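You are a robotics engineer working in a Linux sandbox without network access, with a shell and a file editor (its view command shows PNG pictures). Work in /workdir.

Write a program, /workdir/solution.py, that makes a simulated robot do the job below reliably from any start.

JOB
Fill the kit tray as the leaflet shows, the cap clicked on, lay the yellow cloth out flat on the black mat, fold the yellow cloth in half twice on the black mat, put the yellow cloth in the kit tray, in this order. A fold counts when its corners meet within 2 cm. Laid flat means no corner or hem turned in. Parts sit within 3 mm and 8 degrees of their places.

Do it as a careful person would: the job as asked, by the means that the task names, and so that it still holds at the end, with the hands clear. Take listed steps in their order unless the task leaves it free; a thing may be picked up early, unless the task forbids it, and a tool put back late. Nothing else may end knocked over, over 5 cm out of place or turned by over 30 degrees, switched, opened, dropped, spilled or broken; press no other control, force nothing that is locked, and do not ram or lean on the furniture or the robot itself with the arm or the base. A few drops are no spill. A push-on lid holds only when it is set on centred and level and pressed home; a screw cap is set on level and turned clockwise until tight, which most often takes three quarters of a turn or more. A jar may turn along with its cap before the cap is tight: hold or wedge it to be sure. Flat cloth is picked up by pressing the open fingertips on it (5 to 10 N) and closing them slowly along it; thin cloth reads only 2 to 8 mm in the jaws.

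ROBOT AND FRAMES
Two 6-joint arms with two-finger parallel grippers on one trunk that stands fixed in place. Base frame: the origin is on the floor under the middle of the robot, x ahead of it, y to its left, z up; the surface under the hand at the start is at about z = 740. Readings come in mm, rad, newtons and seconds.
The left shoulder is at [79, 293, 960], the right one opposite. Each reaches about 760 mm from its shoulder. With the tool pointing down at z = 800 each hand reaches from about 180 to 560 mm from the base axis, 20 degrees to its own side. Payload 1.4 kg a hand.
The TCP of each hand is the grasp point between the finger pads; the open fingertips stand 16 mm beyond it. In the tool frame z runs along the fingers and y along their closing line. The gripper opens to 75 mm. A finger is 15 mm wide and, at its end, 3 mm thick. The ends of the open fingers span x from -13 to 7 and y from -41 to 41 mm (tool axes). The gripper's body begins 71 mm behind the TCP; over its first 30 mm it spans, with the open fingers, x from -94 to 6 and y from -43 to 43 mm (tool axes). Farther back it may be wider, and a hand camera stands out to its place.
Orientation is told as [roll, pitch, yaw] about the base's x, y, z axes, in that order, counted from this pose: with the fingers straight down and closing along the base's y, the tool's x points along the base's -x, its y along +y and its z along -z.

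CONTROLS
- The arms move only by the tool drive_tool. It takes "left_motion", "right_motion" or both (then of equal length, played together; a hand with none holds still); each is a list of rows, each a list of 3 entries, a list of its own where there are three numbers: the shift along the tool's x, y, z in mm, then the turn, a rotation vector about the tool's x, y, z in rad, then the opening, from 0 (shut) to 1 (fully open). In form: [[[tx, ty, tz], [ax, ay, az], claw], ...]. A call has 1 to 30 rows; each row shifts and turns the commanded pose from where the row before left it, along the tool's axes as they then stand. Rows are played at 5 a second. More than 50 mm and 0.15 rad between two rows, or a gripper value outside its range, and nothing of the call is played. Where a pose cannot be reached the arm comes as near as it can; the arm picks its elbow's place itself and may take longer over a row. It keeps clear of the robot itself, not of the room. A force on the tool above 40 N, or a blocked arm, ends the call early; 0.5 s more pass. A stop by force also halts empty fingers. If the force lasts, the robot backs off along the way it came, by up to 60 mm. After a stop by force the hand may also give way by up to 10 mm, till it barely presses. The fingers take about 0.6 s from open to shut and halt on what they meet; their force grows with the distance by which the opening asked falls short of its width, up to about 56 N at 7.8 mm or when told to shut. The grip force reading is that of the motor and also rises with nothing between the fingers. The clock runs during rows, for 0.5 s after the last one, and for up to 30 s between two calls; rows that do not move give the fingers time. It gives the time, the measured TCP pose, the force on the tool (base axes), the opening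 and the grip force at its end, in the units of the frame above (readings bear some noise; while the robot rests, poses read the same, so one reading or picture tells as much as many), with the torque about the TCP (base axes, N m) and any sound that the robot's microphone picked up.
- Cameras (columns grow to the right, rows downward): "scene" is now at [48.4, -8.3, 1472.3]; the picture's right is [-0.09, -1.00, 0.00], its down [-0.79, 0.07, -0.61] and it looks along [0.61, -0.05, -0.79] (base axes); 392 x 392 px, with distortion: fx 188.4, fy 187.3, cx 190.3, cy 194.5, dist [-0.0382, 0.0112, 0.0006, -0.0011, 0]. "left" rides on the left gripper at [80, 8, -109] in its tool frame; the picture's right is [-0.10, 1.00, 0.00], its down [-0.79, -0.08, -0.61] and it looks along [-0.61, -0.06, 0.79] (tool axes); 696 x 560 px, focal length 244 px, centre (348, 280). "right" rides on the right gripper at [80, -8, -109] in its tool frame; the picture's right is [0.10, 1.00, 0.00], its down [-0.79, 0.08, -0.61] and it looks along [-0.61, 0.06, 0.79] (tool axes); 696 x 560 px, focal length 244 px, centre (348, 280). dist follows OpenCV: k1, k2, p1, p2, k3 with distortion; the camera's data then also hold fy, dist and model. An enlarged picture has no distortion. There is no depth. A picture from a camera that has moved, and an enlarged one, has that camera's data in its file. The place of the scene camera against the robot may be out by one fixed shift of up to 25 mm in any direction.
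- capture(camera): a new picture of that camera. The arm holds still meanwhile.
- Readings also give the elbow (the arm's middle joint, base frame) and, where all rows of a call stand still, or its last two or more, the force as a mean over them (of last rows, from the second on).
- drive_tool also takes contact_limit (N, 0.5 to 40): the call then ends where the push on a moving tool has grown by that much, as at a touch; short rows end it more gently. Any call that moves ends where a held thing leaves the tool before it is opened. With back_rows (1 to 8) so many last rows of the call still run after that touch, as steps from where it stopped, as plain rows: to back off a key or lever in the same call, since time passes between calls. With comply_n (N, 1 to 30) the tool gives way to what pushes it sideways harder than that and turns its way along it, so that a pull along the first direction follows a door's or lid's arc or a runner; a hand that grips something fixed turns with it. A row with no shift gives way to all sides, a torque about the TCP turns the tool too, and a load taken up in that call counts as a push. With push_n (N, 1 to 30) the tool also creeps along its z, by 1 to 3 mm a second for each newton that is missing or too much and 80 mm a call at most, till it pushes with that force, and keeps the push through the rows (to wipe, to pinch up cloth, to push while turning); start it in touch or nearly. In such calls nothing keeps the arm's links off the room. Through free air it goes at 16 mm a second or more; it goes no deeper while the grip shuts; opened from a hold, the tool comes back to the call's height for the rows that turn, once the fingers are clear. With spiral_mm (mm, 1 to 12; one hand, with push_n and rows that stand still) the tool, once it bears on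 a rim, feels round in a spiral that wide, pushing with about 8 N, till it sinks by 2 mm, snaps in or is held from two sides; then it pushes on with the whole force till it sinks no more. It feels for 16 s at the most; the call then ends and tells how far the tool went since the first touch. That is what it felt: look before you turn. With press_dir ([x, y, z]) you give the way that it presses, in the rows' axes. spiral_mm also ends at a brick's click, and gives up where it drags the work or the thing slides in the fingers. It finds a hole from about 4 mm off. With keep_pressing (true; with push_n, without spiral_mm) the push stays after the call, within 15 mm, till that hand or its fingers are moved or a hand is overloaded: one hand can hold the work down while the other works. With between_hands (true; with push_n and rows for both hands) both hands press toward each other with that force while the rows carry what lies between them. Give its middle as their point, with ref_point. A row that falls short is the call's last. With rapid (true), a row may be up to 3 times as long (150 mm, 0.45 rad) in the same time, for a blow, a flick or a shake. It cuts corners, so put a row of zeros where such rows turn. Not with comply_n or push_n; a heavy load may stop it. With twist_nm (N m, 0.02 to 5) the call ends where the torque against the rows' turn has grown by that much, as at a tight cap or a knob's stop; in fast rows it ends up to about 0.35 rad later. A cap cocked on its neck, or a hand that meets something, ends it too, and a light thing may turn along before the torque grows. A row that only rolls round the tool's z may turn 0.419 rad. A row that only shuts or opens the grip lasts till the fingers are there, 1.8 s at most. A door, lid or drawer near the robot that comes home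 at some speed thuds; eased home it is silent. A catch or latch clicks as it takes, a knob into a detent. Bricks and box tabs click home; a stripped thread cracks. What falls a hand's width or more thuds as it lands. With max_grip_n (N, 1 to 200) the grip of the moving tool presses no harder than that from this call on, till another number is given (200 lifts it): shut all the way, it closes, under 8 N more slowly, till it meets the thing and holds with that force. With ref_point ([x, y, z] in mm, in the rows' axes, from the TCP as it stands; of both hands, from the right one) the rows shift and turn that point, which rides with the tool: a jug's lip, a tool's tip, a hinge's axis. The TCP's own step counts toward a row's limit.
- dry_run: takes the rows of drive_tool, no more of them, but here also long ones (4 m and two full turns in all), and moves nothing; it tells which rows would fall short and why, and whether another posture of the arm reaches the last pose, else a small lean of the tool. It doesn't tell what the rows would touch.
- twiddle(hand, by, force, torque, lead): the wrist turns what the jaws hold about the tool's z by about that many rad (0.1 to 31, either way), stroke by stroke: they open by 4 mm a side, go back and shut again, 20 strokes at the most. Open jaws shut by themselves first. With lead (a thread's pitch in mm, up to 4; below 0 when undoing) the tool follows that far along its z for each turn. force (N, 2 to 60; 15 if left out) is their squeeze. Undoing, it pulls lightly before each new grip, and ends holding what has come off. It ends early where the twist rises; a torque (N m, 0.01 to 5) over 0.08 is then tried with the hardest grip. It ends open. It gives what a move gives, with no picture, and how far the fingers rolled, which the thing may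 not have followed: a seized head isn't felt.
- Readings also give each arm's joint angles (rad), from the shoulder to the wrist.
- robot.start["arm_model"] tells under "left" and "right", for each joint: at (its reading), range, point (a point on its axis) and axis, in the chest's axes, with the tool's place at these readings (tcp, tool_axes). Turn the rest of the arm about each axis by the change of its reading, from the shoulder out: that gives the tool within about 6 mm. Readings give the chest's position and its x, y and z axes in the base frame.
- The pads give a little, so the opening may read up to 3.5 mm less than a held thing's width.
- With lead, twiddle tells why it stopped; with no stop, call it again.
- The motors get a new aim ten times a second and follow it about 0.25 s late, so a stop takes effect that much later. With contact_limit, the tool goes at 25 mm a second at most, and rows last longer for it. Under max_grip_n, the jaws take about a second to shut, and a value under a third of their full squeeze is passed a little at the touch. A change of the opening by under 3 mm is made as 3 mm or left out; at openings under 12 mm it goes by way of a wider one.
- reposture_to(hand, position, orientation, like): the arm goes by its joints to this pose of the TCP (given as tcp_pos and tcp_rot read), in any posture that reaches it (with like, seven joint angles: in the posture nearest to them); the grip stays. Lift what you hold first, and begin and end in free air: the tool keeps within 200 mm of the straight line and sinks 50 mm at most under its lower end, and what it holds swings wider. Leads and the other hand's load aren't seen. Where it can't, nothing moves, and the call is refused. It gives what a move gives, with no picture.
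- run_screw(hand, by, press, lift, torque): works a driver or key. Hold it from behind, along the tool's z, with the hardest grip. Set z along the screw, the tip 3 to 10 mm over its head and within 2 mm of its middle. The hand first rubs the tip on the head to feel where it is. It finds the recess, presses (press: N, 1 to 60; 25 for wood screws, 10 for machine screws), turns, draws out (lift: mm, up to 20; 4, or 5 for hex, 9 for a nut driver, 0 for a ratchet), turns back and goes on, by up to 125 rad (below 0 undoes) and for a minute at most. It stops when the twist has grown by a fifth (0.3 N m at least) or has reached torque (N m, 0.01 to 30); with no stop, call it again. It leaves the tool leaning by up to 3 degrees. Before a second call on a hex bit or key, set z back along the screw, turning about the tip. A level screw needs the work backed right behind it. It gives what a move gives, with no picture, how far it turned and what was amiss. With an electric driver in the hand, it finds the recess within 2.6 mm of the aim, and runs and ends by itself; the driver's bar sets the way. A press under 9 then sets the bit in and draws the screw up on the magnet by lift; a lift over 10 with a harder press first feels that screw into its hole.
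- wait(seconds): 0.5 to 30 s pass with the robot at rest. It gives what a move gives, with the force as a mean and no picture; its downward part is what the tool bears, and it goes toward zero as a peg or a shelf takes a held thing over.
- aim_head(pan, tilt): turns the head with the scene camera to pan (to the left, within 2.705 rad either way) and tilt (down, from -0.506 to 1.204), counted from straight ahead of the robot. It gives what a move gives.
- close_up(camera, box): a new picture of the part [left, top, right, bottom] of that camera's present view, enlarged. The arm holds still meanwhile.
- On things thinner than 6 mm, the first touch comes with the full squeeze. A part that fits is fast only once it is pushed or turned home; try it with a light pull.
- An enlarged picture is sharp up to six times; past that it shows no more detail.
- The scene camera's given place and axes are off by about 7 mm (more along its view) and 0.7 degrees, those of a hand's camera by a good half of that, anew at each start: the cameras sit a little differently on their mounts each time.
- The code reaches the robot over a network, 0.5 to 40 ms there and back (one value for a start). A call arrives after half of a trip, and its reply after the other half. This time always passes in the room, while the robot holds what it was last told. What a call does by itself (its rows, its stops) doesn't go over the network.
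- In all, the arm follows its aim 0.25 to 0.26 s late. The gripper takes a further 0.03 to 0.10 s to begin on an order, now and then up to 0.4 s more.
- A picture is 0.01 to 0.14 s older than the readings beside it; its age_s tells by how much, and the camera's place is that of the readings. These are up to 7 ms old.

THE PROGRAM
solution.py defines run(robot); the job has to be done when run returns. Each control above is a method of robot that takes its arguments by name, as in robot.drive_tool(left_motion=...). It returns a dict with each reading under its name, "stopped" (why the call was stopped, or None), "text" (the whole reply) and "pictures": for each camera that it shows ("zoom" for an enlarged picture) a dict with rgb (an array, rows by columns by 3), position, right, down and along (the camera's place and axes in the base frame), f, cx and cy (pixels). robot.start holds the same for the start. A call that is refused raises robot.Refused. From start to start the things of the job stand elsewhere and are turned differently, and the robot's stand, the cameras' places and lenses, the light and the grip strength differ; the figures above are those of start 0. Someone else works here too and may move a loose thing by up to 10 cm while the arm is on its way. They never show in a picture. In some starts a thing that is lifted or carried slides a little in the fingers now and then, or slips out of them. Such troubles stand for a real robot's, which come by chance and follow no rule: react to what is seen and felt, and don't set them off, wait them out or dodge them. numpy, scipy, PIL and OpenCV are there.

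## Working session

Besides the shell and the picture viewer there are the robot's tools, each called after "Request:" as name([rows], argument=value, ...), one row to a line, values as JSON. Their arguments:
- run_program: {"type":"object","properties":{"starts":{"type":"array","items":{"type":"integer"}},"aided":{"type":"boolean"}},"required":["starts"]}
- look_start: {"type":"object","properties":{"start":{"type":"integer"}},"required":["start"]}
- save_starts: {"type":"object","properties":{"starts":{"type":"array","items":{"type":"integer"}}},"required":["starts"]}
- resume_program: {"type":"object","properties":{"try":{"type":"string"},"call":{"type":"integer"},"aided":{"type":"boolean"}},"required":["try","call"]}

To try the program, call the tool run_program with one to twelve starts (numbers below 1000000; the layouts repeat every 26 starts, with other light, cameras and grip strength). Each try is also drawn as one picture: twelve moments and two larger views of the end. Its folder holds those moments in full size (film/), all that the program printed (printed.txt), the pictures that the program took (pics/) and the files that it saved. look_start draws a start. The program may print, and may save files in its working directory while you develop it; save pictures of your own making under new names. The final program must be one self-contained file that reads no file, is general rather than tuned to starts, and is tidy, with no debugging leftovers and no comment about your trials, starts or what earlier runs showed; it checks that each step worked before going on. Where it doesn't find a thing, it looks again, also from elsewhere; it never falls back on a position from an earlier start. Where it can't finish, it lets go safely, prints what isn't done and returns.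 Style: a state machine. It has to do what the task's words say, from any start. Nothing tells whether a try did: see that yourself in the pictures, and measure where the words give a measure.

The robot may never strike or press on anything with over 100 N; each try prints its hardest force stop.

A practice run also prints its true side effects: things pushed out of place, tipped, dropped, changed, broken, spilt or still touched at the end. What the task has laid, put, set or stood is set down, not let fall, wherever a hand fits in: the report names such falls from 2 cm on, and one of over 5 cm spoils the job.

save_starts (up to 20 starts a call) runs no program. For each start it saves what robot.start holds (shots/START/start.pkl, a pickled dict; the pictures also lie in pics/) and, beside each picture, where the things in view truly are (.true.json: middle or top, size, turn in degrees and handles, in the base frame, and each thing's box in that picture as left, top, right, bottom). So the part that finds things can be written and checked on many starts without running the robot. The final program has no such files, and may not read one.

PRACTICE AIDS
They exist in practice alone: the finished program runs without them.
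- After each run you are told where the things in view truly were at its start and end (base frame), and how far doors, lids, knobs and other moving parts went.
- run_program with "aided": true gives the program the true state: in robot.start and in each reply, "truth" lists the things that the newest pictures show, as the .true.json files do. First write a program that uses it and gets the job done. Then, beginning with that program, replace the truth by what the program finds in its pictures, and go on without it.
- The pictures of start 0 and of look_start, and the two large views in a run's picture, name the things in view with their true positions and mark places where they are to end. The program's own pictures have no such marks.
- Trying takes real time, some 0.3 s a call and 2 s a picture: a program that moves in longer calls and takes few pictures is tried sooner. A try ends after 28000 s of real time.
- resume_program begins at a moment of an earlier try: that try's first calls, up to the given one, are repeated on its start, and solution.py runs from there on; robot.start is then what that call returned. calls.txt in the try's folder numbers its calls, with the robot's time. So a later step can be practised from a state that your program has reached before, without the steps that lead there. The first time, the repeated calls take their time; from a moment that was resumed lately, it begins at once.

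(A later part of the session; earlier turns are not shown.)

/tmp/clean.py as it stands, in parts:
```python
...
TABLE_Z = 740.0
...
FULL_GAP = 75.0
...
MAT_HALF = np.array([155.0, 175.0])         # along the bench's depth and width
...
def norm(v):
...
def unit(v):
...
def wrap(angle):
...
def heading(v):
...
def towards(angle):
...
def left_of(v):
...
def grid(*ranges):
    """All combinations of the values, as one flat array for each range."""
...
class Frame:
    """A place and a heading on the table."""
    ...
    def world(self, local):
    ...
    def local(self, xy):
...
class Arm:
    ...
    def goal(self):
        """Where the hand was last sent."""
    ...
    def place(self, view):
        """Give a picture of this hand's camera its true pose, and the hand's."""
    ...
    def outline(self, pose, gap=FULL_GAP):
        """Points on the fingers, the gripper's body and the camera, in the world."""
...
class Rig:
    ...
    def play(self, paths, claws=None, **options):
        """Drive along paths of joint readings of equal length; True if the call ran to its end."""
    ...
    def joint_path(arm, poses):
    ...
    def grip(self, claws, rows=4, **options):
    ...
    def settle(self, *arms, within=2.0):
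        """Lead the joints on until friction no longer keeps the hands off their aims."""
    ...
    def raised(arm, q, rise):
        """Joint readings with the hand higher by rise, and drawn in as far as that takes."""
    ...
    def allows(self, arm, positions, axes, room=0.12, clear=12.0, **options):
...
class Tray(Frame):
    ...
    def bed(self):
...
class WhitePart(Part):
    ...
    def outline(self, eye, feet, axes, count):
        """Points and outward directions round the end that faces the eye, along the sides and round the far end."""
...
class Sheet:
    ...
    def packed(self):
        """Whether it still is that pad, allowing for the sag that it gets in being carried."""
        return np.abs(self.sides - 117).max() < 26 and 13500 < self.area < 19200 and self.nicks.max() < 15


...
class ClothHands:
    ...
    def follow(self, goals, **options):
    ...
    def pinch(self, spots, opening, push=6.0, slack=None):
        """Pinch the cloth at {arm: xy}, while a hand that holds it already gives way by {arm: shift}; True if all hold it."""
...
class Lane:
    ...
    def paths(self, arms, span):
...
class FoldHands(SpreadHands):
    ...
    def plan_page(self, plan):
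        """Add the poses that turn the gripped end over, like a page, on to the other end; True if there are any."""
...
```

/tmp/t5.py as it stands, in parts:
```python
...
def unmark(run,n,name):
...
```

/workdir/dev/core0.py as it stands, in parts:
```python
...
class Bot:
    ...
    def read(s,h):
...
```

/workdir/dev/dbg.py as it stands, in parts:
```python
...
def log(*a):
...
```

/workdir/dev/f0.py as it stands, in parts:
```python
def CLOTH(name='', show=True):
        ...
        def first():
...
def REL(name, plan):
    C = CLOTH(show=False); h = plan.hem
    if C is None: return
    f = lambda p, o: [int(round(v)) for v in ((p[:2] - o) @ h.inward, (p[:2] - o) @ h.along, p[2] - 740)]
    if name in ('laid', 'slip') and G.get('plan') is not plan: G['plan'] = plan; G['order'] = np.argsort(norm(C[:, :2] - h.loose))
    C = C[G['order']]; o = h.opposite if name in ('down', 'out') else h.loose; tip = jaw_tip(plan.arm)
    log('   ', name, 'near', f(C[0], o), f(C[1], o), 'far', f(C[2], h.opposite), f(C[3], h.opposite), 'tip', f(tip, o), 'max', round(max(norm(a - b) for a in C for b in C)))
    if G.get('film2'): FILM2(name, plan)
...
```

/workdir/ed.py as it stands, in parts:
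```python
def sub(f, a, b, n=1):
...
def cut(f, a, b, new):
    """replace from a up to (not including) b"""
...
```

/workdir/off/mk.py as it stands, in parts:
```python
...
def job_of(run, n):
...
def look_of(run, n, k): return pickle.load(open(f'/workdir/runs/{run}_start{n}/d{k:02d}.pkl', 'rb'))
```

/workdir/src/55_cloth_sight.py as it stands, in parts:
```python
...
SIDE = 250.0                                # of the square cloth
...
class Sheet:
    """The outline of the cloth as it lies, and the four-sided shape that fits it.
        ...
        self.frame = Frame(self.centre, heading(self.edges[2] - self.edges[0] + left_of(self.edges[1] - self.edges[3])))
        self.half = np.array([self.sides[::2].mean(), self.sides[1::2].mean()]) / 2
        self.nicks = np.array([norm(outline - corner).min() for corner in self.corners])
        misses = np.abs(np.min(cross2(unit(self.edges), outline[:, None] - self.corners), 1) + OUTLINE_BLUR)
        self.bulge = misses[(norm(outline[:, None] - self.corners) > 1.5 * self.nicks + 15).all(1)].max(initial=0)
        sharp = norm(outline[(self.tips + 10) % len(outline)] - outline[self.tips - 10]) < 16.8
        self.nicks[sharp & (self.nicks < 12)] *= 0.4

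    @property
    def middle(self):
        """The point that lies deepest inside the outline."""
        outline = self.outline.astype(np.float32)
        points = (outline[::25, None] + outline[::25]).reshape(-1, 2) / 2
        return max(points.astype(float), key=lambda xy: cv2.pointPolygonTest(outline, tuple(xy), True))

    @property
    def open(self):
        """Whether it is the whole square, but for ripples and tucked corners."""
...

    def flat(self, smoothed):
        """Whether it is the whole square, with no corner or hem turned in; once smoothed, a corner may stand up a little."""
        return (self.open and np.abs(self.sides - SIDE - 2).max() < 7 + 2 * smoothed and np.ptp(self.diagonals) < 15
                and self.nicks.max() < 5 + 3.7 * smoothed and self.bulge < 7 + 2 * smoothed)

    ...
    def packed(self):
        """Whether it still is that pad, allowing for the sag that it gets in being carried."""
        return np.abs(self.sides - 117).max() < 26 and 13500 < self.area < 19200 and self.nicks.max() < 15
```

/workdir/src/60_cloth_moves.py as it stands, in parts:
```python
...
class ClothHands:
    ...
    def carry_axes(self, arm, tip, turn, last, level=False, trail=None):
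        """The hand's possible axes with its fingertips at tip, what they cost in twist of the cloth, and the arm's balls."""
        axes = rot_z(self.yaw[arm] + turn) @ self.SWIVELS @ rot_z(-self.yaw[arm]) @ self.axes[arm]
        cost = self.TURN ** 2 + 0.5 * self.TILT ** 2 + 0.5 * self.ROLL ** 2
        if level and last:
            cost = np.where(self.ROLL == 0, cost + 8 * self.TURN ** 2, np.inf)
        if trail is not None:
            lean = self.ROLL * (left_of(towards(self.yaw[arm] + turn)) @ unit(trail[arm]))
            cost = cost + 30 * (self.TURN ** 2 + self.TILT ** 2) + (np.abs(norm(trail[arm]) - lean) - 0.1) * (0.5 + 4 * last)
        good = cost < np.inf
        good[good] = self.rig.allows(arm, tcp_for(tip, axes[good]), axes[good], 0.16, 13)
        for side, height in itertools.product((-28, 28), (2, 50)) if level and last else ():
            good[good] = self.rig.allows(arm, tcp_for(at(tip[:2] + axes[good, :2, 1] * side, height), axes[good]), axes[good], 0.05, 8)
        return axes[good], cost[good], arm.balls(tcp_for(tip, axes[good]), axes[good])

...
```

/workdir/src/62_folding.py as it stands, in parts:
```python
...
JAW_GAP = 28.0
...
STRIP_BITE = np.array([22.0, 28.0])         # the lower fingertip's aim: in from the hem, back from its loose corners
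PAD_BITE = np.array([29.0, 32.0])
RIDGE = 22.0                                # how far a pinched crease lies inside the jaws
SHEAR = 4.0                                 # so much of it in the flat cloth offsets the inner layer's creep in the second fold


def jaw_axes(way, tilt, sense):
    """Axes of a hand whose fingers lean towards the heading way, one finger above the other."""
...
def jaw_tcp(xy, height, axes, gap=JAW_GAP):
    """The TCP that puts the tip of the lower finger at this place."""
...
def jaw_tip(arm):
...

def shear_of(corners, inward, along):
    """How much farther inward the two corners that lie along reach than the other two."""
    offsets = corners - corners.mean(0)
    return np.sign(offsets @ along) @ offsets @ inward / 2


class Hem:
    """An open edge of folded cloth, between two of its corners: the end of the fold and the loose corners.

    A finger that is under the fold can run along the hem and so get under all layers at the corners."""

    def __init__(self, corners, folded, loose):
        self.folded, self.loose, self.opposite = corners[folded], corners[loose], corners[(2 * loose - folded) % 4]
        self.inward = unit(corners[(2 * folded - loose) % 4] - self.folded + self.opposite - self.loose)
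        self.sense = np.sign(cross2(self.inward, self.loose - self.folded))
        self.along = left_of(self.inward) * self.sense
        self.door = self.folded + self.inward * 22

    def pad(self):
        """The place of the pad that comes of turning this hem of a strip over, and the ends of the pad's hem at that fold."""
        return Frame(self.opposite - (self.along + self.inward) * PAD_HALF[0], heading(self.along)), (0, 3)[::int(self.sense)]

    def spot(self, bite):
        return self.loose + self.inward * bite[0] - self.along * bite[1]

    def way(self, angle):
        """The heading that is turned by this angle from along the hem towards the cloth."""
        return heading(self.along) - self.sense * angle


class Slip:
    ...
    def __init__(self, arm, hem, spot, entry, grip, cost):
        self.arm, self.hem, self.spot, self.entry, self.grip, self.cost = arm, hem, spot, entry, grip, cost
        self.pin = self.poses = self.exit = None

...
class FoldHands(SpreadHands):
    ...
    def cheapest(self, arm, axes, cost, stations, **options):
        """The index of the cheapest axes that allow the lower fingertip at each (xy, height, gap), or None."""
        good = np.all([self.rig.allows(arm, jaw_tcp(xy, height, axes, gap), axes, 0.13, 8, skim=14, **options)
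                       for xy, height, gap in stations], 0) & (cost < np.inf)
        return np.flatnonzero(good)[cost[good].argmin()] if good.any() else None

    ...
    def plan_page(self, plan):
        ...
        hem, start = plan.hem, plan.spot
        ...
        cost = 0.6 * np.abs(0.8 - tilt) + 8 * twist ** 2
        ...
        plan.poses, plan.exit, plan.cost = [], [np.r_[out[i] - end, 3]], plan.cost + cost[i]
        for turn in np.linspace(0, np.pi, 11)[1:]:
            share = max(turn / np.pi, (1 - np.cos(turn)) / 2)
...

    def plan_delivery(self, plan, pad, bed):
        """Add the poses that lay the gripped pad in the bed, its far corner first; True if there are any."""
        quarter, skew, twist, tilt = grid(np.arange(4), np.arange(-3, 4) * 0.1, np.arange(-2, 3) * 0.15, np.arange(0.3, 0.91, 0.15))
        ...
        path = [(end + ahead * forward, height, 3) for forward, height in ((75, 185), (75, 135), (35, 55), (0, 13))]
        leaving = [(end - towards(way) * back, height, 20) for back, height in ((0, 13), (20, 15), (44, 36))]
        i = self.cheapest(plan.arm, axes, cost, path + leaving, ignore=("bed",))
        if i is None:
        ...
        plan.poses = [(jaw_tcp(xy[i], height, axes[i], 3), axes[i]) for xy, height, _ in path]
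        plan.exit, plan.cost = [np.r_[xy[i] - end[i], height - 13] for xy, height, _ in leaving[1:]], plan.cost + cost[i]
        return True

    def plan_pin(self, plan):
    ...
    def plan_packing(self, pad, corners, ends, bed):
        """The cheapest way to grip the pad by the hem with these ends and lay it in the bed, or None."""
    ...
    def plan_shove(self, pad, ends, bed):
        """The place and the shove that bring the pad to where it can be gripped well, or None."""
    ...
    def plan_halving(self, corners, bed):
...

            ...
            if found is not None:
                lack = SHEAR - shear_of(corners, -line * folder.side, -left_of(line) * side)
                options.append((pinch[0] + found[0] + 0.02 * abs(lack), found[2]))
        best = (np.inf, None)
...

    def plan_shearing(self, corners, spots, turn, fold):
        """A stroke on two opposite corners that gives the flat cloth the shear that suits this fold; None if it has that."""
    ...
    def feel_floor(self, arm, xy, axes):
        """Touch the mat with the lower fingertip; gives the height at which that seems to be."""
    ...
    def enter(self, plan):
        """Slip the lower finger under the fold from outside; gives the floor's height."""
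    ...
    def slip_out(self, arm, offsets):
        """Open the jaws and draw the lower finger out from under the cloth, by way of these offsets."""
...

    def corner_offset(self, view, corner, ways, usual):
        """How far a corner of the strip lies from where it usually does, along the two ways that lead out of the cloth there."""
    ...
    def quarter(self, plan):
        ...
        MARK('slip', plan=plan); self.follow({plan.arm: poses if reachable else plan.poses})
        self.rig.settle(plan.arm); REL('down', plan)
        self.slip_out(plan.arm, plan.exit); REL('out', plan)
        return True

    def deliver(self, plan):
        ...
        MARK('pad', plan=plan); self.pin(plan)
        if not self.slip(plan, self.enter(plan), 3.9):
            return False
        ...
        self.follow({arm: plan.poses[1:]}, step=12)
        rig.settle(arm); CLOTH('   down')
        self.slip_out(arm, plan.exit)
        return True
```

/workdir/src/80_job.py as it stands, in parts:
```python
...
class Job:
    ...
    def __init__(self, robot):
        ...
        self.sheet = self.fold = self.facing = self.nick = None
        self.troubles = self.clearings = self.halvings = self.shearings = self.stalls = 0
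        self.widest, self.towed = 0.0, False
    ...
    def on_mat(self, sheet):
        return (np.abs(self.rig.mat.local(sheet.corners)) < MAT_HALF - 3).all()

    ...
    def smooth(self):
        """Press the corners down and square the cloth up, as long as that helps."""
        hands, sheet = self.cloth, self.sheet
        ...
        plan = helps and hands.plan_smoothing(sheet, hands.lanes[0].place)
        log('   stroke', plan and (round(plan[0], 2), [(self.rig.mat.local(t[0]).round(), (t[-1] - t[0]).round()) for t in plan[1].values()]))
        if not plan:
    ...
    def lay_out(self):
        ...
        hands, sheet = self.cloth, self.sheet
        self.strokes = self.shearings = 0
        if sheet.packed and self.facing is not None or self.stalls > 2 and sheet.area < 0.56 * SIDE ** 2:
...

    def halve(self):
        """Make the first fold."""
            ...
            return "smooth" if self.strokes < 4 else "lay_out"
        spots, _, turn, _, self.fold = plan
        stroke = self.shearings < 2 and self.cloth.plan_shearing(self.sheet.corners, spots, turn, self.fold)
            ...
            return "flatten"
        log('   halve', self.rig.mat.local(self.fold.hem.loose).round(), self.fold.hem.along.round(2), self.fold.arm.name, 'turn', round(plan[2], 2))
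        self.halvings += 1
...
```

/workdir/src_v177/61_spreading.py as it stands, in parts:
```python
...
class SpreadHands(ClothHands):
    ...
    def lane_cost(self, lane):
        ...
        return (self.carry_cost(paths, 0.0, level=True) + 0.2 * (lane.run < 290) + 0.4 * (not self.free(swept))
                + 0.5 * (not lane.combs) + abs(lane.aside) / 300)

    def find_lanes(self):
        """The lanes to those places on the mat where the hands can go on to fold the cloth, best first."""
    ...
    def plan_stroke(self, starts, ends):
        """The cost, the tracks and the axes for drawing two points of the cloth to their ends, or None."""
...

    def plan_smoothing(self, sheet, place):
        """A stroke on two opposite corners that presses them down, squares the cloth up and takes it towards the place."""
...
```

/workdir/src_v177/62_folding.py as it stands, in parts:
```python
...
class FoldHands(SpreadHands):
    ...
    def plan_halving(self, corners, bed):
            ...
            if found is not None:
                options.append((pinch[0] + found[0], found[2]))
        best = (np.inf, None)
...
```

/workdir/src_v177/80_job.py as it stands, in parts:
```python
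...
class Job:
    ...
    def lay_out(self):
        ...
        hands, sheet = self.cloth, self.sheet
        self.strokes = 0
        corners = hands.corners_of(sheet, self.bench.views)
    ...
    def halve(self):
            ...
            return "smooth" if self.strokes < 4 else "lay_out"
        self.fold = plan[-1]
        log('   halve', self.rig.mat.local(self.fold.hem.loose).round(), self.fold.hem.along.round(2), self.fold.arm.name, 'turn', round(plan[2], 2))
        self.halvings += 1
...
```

```bash
cd /workdir; cp -r src src_v178; cat > /tmp/e4.py <<'EOF'
from ed import *
f='src/62_folding.py'
sub(f,'''SHEAR = 4.0                                 # so much of it in the flat cloth offsets the inner layer's creep in the second fold
''','')
sub(f,'PAD_BITE = np.array([29.0, 32.0])','PAD_BITE = np.array([28.0, 29.0])')
cut(f,'def shear_of(','class Hem:','')
sub(f,'''                lack = SHEAR - shear_of(corners, -line * folder.side, -left_of(line) * side)
                options.append((pinch[0] + found[0] + 0.02 * abs(lack), found[2]))''','''                options.append((pinch[0] + found[0], found[2]))''')
cut(f,'    def plan_shearing(','    def halve(','')
sub(f,'self.pin = self.poses = self.exit = None','self.pin = self.poses = self.exit = self.outward = None')
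sub(f,'''        for turn in np.linspace(0, np.pi, 11)[1:]:''','''        plan.outward = unit(hem.inward * 2 + hem.along * 3)
        for turn in np.linspace(0, np.pi, 11)[1:]:''')
cut(f,'''        """Add the poses that lay the gripped pad in the bed''','''        leaving = [''','''        """Add the poses that lay the gripped pad in the bed; True if there are any.

        Its far corner comes down first. At the last the hand goes forward again, so no drooping corner is rolled under."""
        quarter, skew, twist, tilt, short = grid(np.arange(4), np.arange(-3, 4) * 0.1, np.arange(-2, 3) * 0.15,
                                                 np.arange(0.3, 0.91, 0.15), [0, 7, 14])
        cost = 3 * skew ** 2 + 3 * twist ** 2 + 0.5 * np.abs(tilt - 0.75) + short / 40
        turn = bed.yaw + quarter * np.pi / 2 + skew - pad.yaw
        ahead = towards(heading(pad.xy - plan.spot) + turn)
        end = bed.xy - ahead * (norm(pad.xy - plan.spot) - 3) + unit(plan.arm.base - bed.xy) * short[:, None]
        way = plan.hem.way(plan.grip[0]) + turn + twist
        axes = jaw_axes(way, tilt, plan.hem.sense)
        path = [(end + ahead * forward, height, 3) for forward, height in ((77, 185), (77, 135), (28, 64), (-11, 38), (0, 13))]
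''')
sub(f,'''for xy, height, _ in leaving[1:]], plan.cost + cost[i]
''','''for xy, height, _ in leaving[1:]], plan.cost + cost[i]
        plan.outward = -ahead[i]
''')
sub(f,'''    def corner_offset(''','''    def leave(self, plan):
        """Let go of the corners that have been laid down, and pat them flat."""
        rig, arm, axes = self.rig, plan.arm, plan.arm.goal[1]
        rig.settle(arm); REL('down', plan)
        corner = jaw_tip(arm)[:2] + plan.outward * 27 + unit(axes[:2, 2]) * 3
        self.slip_out(arm, plan.exit); REL('out', plan)
        above, below = (jaw_tcp(corner, height, axes) for height in (40, 4))
        if rig.allows(arm, np.array([above, below]), np.array([axes, axes]), 0.02, 3, skim=14, ignore=("bed",)).all():
            self.follow({arm: [(above, axes)]}, claws={arm: JAW_GAP / FULL_GAP})
            rig.settle(arm, within=3)
            self.follow({arm: [(jaw_tcp(corner, 14, axes), axes)]}, step=9)
            self.feel_floor(arm, corner, axes); REL('pat', plan)
            rig.play({arm: np.linspace(arm.aim, rig.raised(arm, arm.aim, 55), 6)[1:]}); REL('patted', plan)

    def corner_offset(''')
sub(f,'''        self.rig.settle(plan.arm); REL('down', plan)
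        self.slip_out(plan.arm, plan.exit); REL('out', plan)
        return True''','''        self.leave(plan)
        return True''')
sub(f,'''        rig.settle(arm); CLOTH('   down')
        self.slip_out(arm, plan.exit)
''','''        self.leave(plan)
''')
sub(f,'self.enter(plan), 3.9)','self.enter(plan), 3.55)')
f='src/55_cloth_sight.py'
cut(f,'''        """Whether it still is that pad''','''zzzz''' ,'') if 0 else None
sub(f,'np.abs(self.sides - 117).max() < 26 and 13500 < self.area < 19200 and self.nicks.max() < 15','12500 < self.area < 20500 and np.ptp(norm(self.outline - self.outline.mean(0))) < 58')
f='src/61_spreading.py'
cut(f,'    def plan_smoothing(','zzzzzz','') if 0 else None
s=open(f).read(); s=s[:s.index('    def plan_smoothing(')]+'''    def plan_wiping(self, sheet):
        """A stroke out over the corner that is turned in the most, while the other hand holds the cloth down; or None."""
        k = sheet.nicks.argmax()
        corner, inward = sheet.corners[k], unit(sheet.centre - sheet.corners[k])
        strokes = ((corner + inward * np.array([[sheet.nicks[k] + 24], [pin]]), corner + inward * np.array([[2], [pin]]))
                   for pin in (290, 250, 210, 170))
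        return next(filter(None, itertools.starmap(self.plan_stroke, strokes)), None)

    def plan_smoothing(self, sheet, place, margin):
        """A stroke on two opposite corners that squares the cloth up and takes it towards the place, or None.

        It goes no farther than to bring the corners this far inside the mat, since cloth ripples where it is pushed."""
        turn = np.clip(wrap(4 * (place.yaw - sheet.frame.yaw)) / 4, -0.25, 0.25)
        for share in np.linspace(0, 1, 11):
            frame = Frame(sheet.centre + (place.xy - sheet.centre) * share, sheet.frame.yaw + turn * share)
            aims = frame.world(sheet.frame.local(sheet.corners))
            if (np.abs(self.rig.mat.local(aims)) < MAT_HALF - margin).all():
                break
        inward = unit(sheet.centre - sheet.corners)
        for k, depth in itertools.product(np.argsort(sheet.diagonals), (20, 45, 80, 105)):
            stretch = max(SIDE * 2 ** 0.5 + 6 - sheet.diagonals[k], 0) / 2 * (k == sheet.diagonals.argmin())
            plan = self.plan_stroke((sheet.corners + inward * depth)[k::2], (aims + unit(frame.xy - aims) * (depth - stretch))[k::2])
            if plan is not None:
                return plan
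        return None
'''
open(f,'w').write(s)
sub(f,'''                + 0.5 * (not lane.combs) + abs(lane.aside) / 300)''','''                + 0.5 * (not lane.combs) + abs(lane.aside) / 300 + max(abs(self.rig.mat.local(place.xy)[1] + 0.23 * lane.aside) - 44, 0) / 50)''')
f='src/80_job.py'
sub(f,'self.halvings = self.shearings = self.stalls = 0','self.halvings = self.stalls = 0')
sub(f,'self.strokes = self.shearings = 0','self.strokes = 0')
cut(f,'        spots, _, turn, _, self.fold = plan',"        log('   halve'",'        self.fold = plan[-1]\n')
sub(f,'< MAT_HALF - 3).all()','< MAT_HALF - 1).all()')
cut(f,'        """Press the corners down and square','        log(\'   stroke\'','''        """Wipe the corners out, square the cloth up and bring it on to the mat, as long as that helps."""
        hands, sheet, smoothed = self.cloth, self.sheet, self.strokes > 0
        nick = np.maximum(sheet.nicks - 4, 0).sum()
        helps = not smoothed or sheet.sharp(smoothed) or nick < self.nick - 2.5
        self.strokes, self.nick = self.strokes + 1, nick
        margin = SIDE if sheet.flat(smoothed) and self.on_mat(sheet) else 9
        plan = helps and (not sheet.sharp(smoothed) and hands.plan_wiping(sheet) or hands.plan_smoothing(sheet, hands.lanes[0].place, margin))
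''')
f='src/55_cloth_sight.py'
cut(f,'    def flat(self, smoothed):','''    @property
    def quartered''','''    def sharp(self, smoothed):
        """Whether no corner is turned in; once the cloth has been smoothed, one may stand up a little."""
        return self.nicks.max() < 5 + 3.7 * smoothed

    def flat(self, smoothed):
        """Whether it is the whole square, with no corner or hem turned in."""
        return (self.open and self.sharp(smoothed) and np.abs(self.sides - SIDE - 2).max() < 7 + 2 * smoothed
                and np.ptp(self.diagonals) < 15 and self.bulge < 7 + 2 * smoothed)

''')
EOF
python3 /tmp/e4.py; sed -i "s/if name in ('down', 'out') else/if name in ('down', 'out', 'pat', 'patted') else/" dev/f0.py; ./bf.sh; cat > /tmp/t6.py <<'EOF'
exec(open('/tmp/t5.py').read().split('for n,ks in')[0])
import glob,re,time
for n,ks in ((221,(7,)),(226,(14,))):
    job_of(178,n); job,th,_=unmark(178,n,'slip'); H=job.cloth; rig=job.rig; fold=th['plan']; ends=fold.hem.pad()[1]; bed=job.bench.tray.bed
    for k in ks:
        D=look_of(178,n,k); S=Sheet(D['outline'],heading(fold.hem.along)+(-1.25 if n==221 else -0.5))
        p=H.plan_packing(S.frame,S.corners,ends,bed); t=time.process_time(); f=H.plan_shove(S.frame,ends,bed); print(n,k,p and p.cost,f and f[0],time.process_time()-t)
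# packed test on inspected pads
for d in sorted(glob.glob('/workdir/runs/17[578]_start*')):
    for f in glob.glob(d+'/s*_inspect.png'):
        k=int(f.split('/s')[-1][:2]); D=pickle.load(open(f'{d}/d{k:02d}.pkl','rb')); S=Sheet(D['outline']); C=D['C']
        print(d[-12:],k,round(S.area),round(np.ptp(norm(S.outline-S.outline.mean(0)))),S.packed,round(max(norm(a-b) for a in C for b in C)),end=' | ')
print()
for n,ks in ((212,(6,7)),(224,(5,9,10,13,21)),(231,(7,9))):
    job=job_of(178,n); H=job.cloth; H.lanes=H.find_lanes(); M=job.rig.mat
    print(n,[(M.local(l.place.xy).round().tolist(),l.sense,l.aside,l.combs,round(l.cost,2)) for l in H.lanes[:5]])
    for k in ks:
        S=Sheet(look_of(178,n,k)['outline'],M.yaw)
        for p in (not S.sharp(0) and H.plan_wiping(S), H.plan_smoothing(S,H.lanes[0].place,9)):
            print('  ',k,p and [(M.local(t[0]).round().tolist(),(M.local(t[-1])-M.local(t[0])).round().tolist()) for t in p[1].values()],end='')
        print()
EOF
time python3 /tmp/t6.py
```

```text
221 7 0.5632179027203335 0.6621718681683184 14.078862933
226 14 0.5667112813844198 0.6686719119303179 14.590886437000002

212 [([0.0, 0.0], 1, 0, True, np.float64(0.46)), ([0.0, -20.0], 1, 0, True, np.float64(0.51)), ([0.0, 20.0], 1, 0, True, np.float64(0.53)), ([0.0, -38.0], 1, 0, True, np.float64(0.55)), ([20.0, 0.0], 1, 0, True, np.float64(0.55))]
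   6 [([-91.0, -84.0], [-33.0, -31.0]), ([86.0, 83.0], [0.0, 0.0])]   6 [([115.0, 112.0], [3.0, 3.0]), ([-110.0, -102.0], [-3.0, -3.0])]
   7 [([-96.0, -98.0], [-28.0, -28.0]), ([79.0, 78.0], [0.0, 0.0])]   7 [([112.0, 110.0], [1.0, 1.0]), ([-111.0, -114.0], [-1.0, -1.0])]
224 [([20.0, 20.0], 1, 90, True, np.float64(0.91)), ([0.0, 20.0], 1, 90, True, np.float64(0.91)), ([20.0, -0.0], 1, 120, True, np.float64(1.08)), ([20.0, 38.0], 1, 90, True, np.float64(1.16)), ([-0.0, 38.0], 1, 90, True, np.float64(1.17))]
   5 False   5 [([-70.0, 164.0], [-22.0, -34.0]), ([129.0, -67.0], [4.0, -29.0])]
   9 False   9 [([98.0, 122.0], [-8.0, -31.0]), ([-47.0, -4.0], [-5.0, -46.0])]
   10 False   10 [([92.0, 111.0], [-2.0, -17.0]), ([-43.0, -12.0], [-8.0, -35.0])]
   13 False   13 [([93.0, 116.0], [-2.0, -26.0]), ([-49.0, -15.0], [-3.0, -36.0])]
   21 False   21 [([58.0, 98.0], [9.0, 5.0]), ([-75.0, -26.0], [-4.0, -8.0])]
231 [([-20.0, 38.0], 1, 0, True, np.float64(0.64)), ([-20.0, 20.0], 1, 0, True, np.float64(0.7)), ([0.0, 20.0], 1, 0, True, np.float64(0.7)), ([0.0, 38.0], 1, 0, True, np.float64(0.71)), ([-20.0, 0.0], 1, 0, True, np.float64(0.76))]
   7 [([74.0, -55.0], [26.0, -26.0]), ([-105.0, 122.0], [0.0, 0.0])]   7 [([-131.0, 144.0], [-6.0, 5.0]), ([87.0, -67.0], [6.0, -6.0])]
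   9 [([125.0, 133.0], [23.0, 20.0]), ([-72.0, -33.0], [0.0, 0.0])]   9 [([134.0, 141.0], [-40.0, 9.0]), ([-101.0, -62.0], [-30.0, -15.0])]
real	0m53.568s
user	0m51.839s
sys	0m1.572s
```

```bash
cd /workdir; cat > /tmp/e5.py <<'EOF'
from ed import *
f='src/62_folding.py'
cut(f,'''        good = np.all([self.rig.allows(arm, jaw_tcp(xy, height, axes, gap)''','''        return np.flatnonzero(good)[cost''','''        good = cost < np.inf
        for xy, height, gap in stations:
            if good.any():
                good[good] = self.rig.allows(arm, jaw_tcp(xy, height, axes, gap)[good], axes[good], 0.13, 8, skim=14, **options)
''')
sub(f,'self.cheapest(plan.arm, axes, cost, path + leaving,','self.cheapest(plan.arm, axes, cost, leaving + path,')
sub(f,'np.arange(0.3, 0.91, 0.15), [0, 7, 14])','np.arange(0.3, 0.91, 0.15), [0, 11])')
EOF
python3 /tmp/e5.py; ./bf.sh; sed -i "s/s\*_inspect.png/s*_inspect*.png/; /^for n,ks in ((212/,\$d" /tmp/t6.py; time python3 /tmp/t6.py; ls runs/178_start213 | head -40 | tr '\n' ' '
```

```text
221 7 0.5257179027203335 0.6621718681683184 9.269819258
226 14 0.5292112813844199 0.6686719119303179 9.694056582999998
175_start158 10 15050 60 False 13 | 175_start160 7 14199 69 False 11 | 175_start171 8 15553 30 True 7 | 175_start172 8 16099 32 True 26 | 175_start178 7 15046 30 True 28 | 175_start179 6 16249 32 True 26 | 177_start169 16 16088 34 True 48 | 177_start172 9 14567 35 True 28 | 177_start175 9 13573 36 True 20 | 177_start178 6 15872 26 True 13 | 177_start182 6 15900 33 True 13 | 177_start189 9 15261 44 True 23 | 177_start199 7 15581 33 True 19 | 178_start208 17 14242 29 True 34 | 178_start213 7 16106 32 True 14 | 178_start216 10 15156 42 True 23 | 178_start221 11 15287 34 True 10 | 178_start225 10 15096 74 False 9 | 178_start226 22 14107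 60 False 26 | 178_start227 10 14312 35 True 26 | 178_start228 7 15335 35 True 15 | 178_start231 13 16109 24 True 17 | 178_start233 14 16172 26 True 32 | 
calls.txt d01.pkl d02.pkl d03.pkl d04.pkl d05.pkl d06.pkl d07.pkl f01_flaps_left.png f02_flaps_right.png f03_far.png film film.png log.txt mark_pad.pkl mark_pinned.pkl mark_slip.pkl p02.png p03.png p04.png pics printed.txt s01_flatten0.35.png s02_flatten0.86.png s03_flatten0.98.png s04_flatten1.0.png s05_pack0.27.png s06_pack0.27.png s07_inspect0.26.png solution.py spy.txt state.pkl 
real	0m19.770s
user	0m18.446s
sys	0m1.420s
```

```bash
cd /workdir; cat > /tmp/e6.py <<'EOF'
from ed import *
sub('src/55_cloth_sight.py','12500 < self.area < 20500 and np.ptp(norm(self.outline - self.outline.mean(0))) < 58','12000 < self.area < 20500')
sub('src/55_cloth_sight.py','Whether it still is that pad, allowing for the sag that it gets in being carried.','Whether it still has the size of that pad, allowing for the sag that it gets in being carried.')
EOF
python3 /tmp/e6.py; echo "max=14, tmax=1500, pmax=1000" > dev/params.txt; python3 strip.py /tmp/clean.py; python3 off/names.py /tmp/clean.py; ./bf.sh; cat > /tmp/t7.py <<'EOF'
exec(open('/tmp/t5.py').read().split('for n,ks in')[0])
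# dry exercise of leave() with stubbed motion
job_of(178,213); job,th,_=unmark(178,213,'slip'); H=job.cloth; rig=job.rig; fold=th['plan']
H.plan_page(fold); arm=fold.arm
REL=lambda *a:print('REL',a[0])
def play(paths,claws=None,**k):
    for a,p in paths.items(): a.aim=np.array(p[-1]); print('  play',a.name,len(p),(jaw_tcp([0,0],0,a.goal[1])*0+a.goal[0]).round())
    return True
rig.play=play; rig.settle=lambda *a,**k:None
arm.aim=rig.joint_path(arm,fold.poses)[-1]
import builtins
old=jaw_tip; jaw_tip=lambda a:a.goal[0]-jaw_tcp([0,0],-TABLE_Z,a.goal[1],3)
print('tip',((jaw_tip(arm)[:2]-fold.hem.opposite)@np.c_[fold.hem.inward,fold.hem.along]).round())
ff=H.feel_floor
def feel(a,xy,axes): print('pat at',((xy-fold.hem.opposite)@np.c_[fold.hem.inward,fold.hem.along]).round()); return ff(a,xy,axes)
H.feel_floor=feel
H.leave(fold)
S=Sheet(look_of(178,213,6)['outline'],job.facing or heading(fold.hem.along))
for dy in np.arange(-4,5)*np.pi/4:
    S=Sheet(look_of(178,213,6)['outline'],heading(fold.hem.along)+dy); p=H.plan_packing(S.frame,S.corners,fold.hem.pad()[1],job.bench.tray.bed)
    if p:
        arm=p.arm; arm.aim=rig.joint_path(arm,p.poses)[-1]; bed=job.bench.tray.bed; print('tip',bed.local(jaw_tip(arm)[:2]).round())
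        H.feel_floor=lambda a,xy,axes: print('pat at',bed.local(xy).round())
        H.leave(p); break
EOF
python3 /tmp/t7.py
```

```text
undefined []
unused []
unused names []
unused attrs []
tip [-23. -30.]
REL down
  play right 2 [387. -46. 771.]
  play right 4 [368. -25. 774.]
  play right 5 [368. -25. 819.]
REL out
  play right 3 [405. -23. 803.]
  play right 3 [405. -23. 777.]
pat at [-10.  -5.]
  play right 4 [397. -29. 748.]
REL pat
  play right 5 [397. -29. 803.]
REL patted
tip [ 31. -34.]
REL down
  play right 2 [ 665. -125.  773.]
  play right 7 [ 621. -125.  796.]
  play right 5 [ 621. -125.  841.]
REL out
  play right 4 [ 670. -152.  803.]
  play right 3 [ 670. -152.  777.]
pat at [ 52. -52.]
REL pat
  play right 5 [ 670. -152.  832.]
REL patted
```

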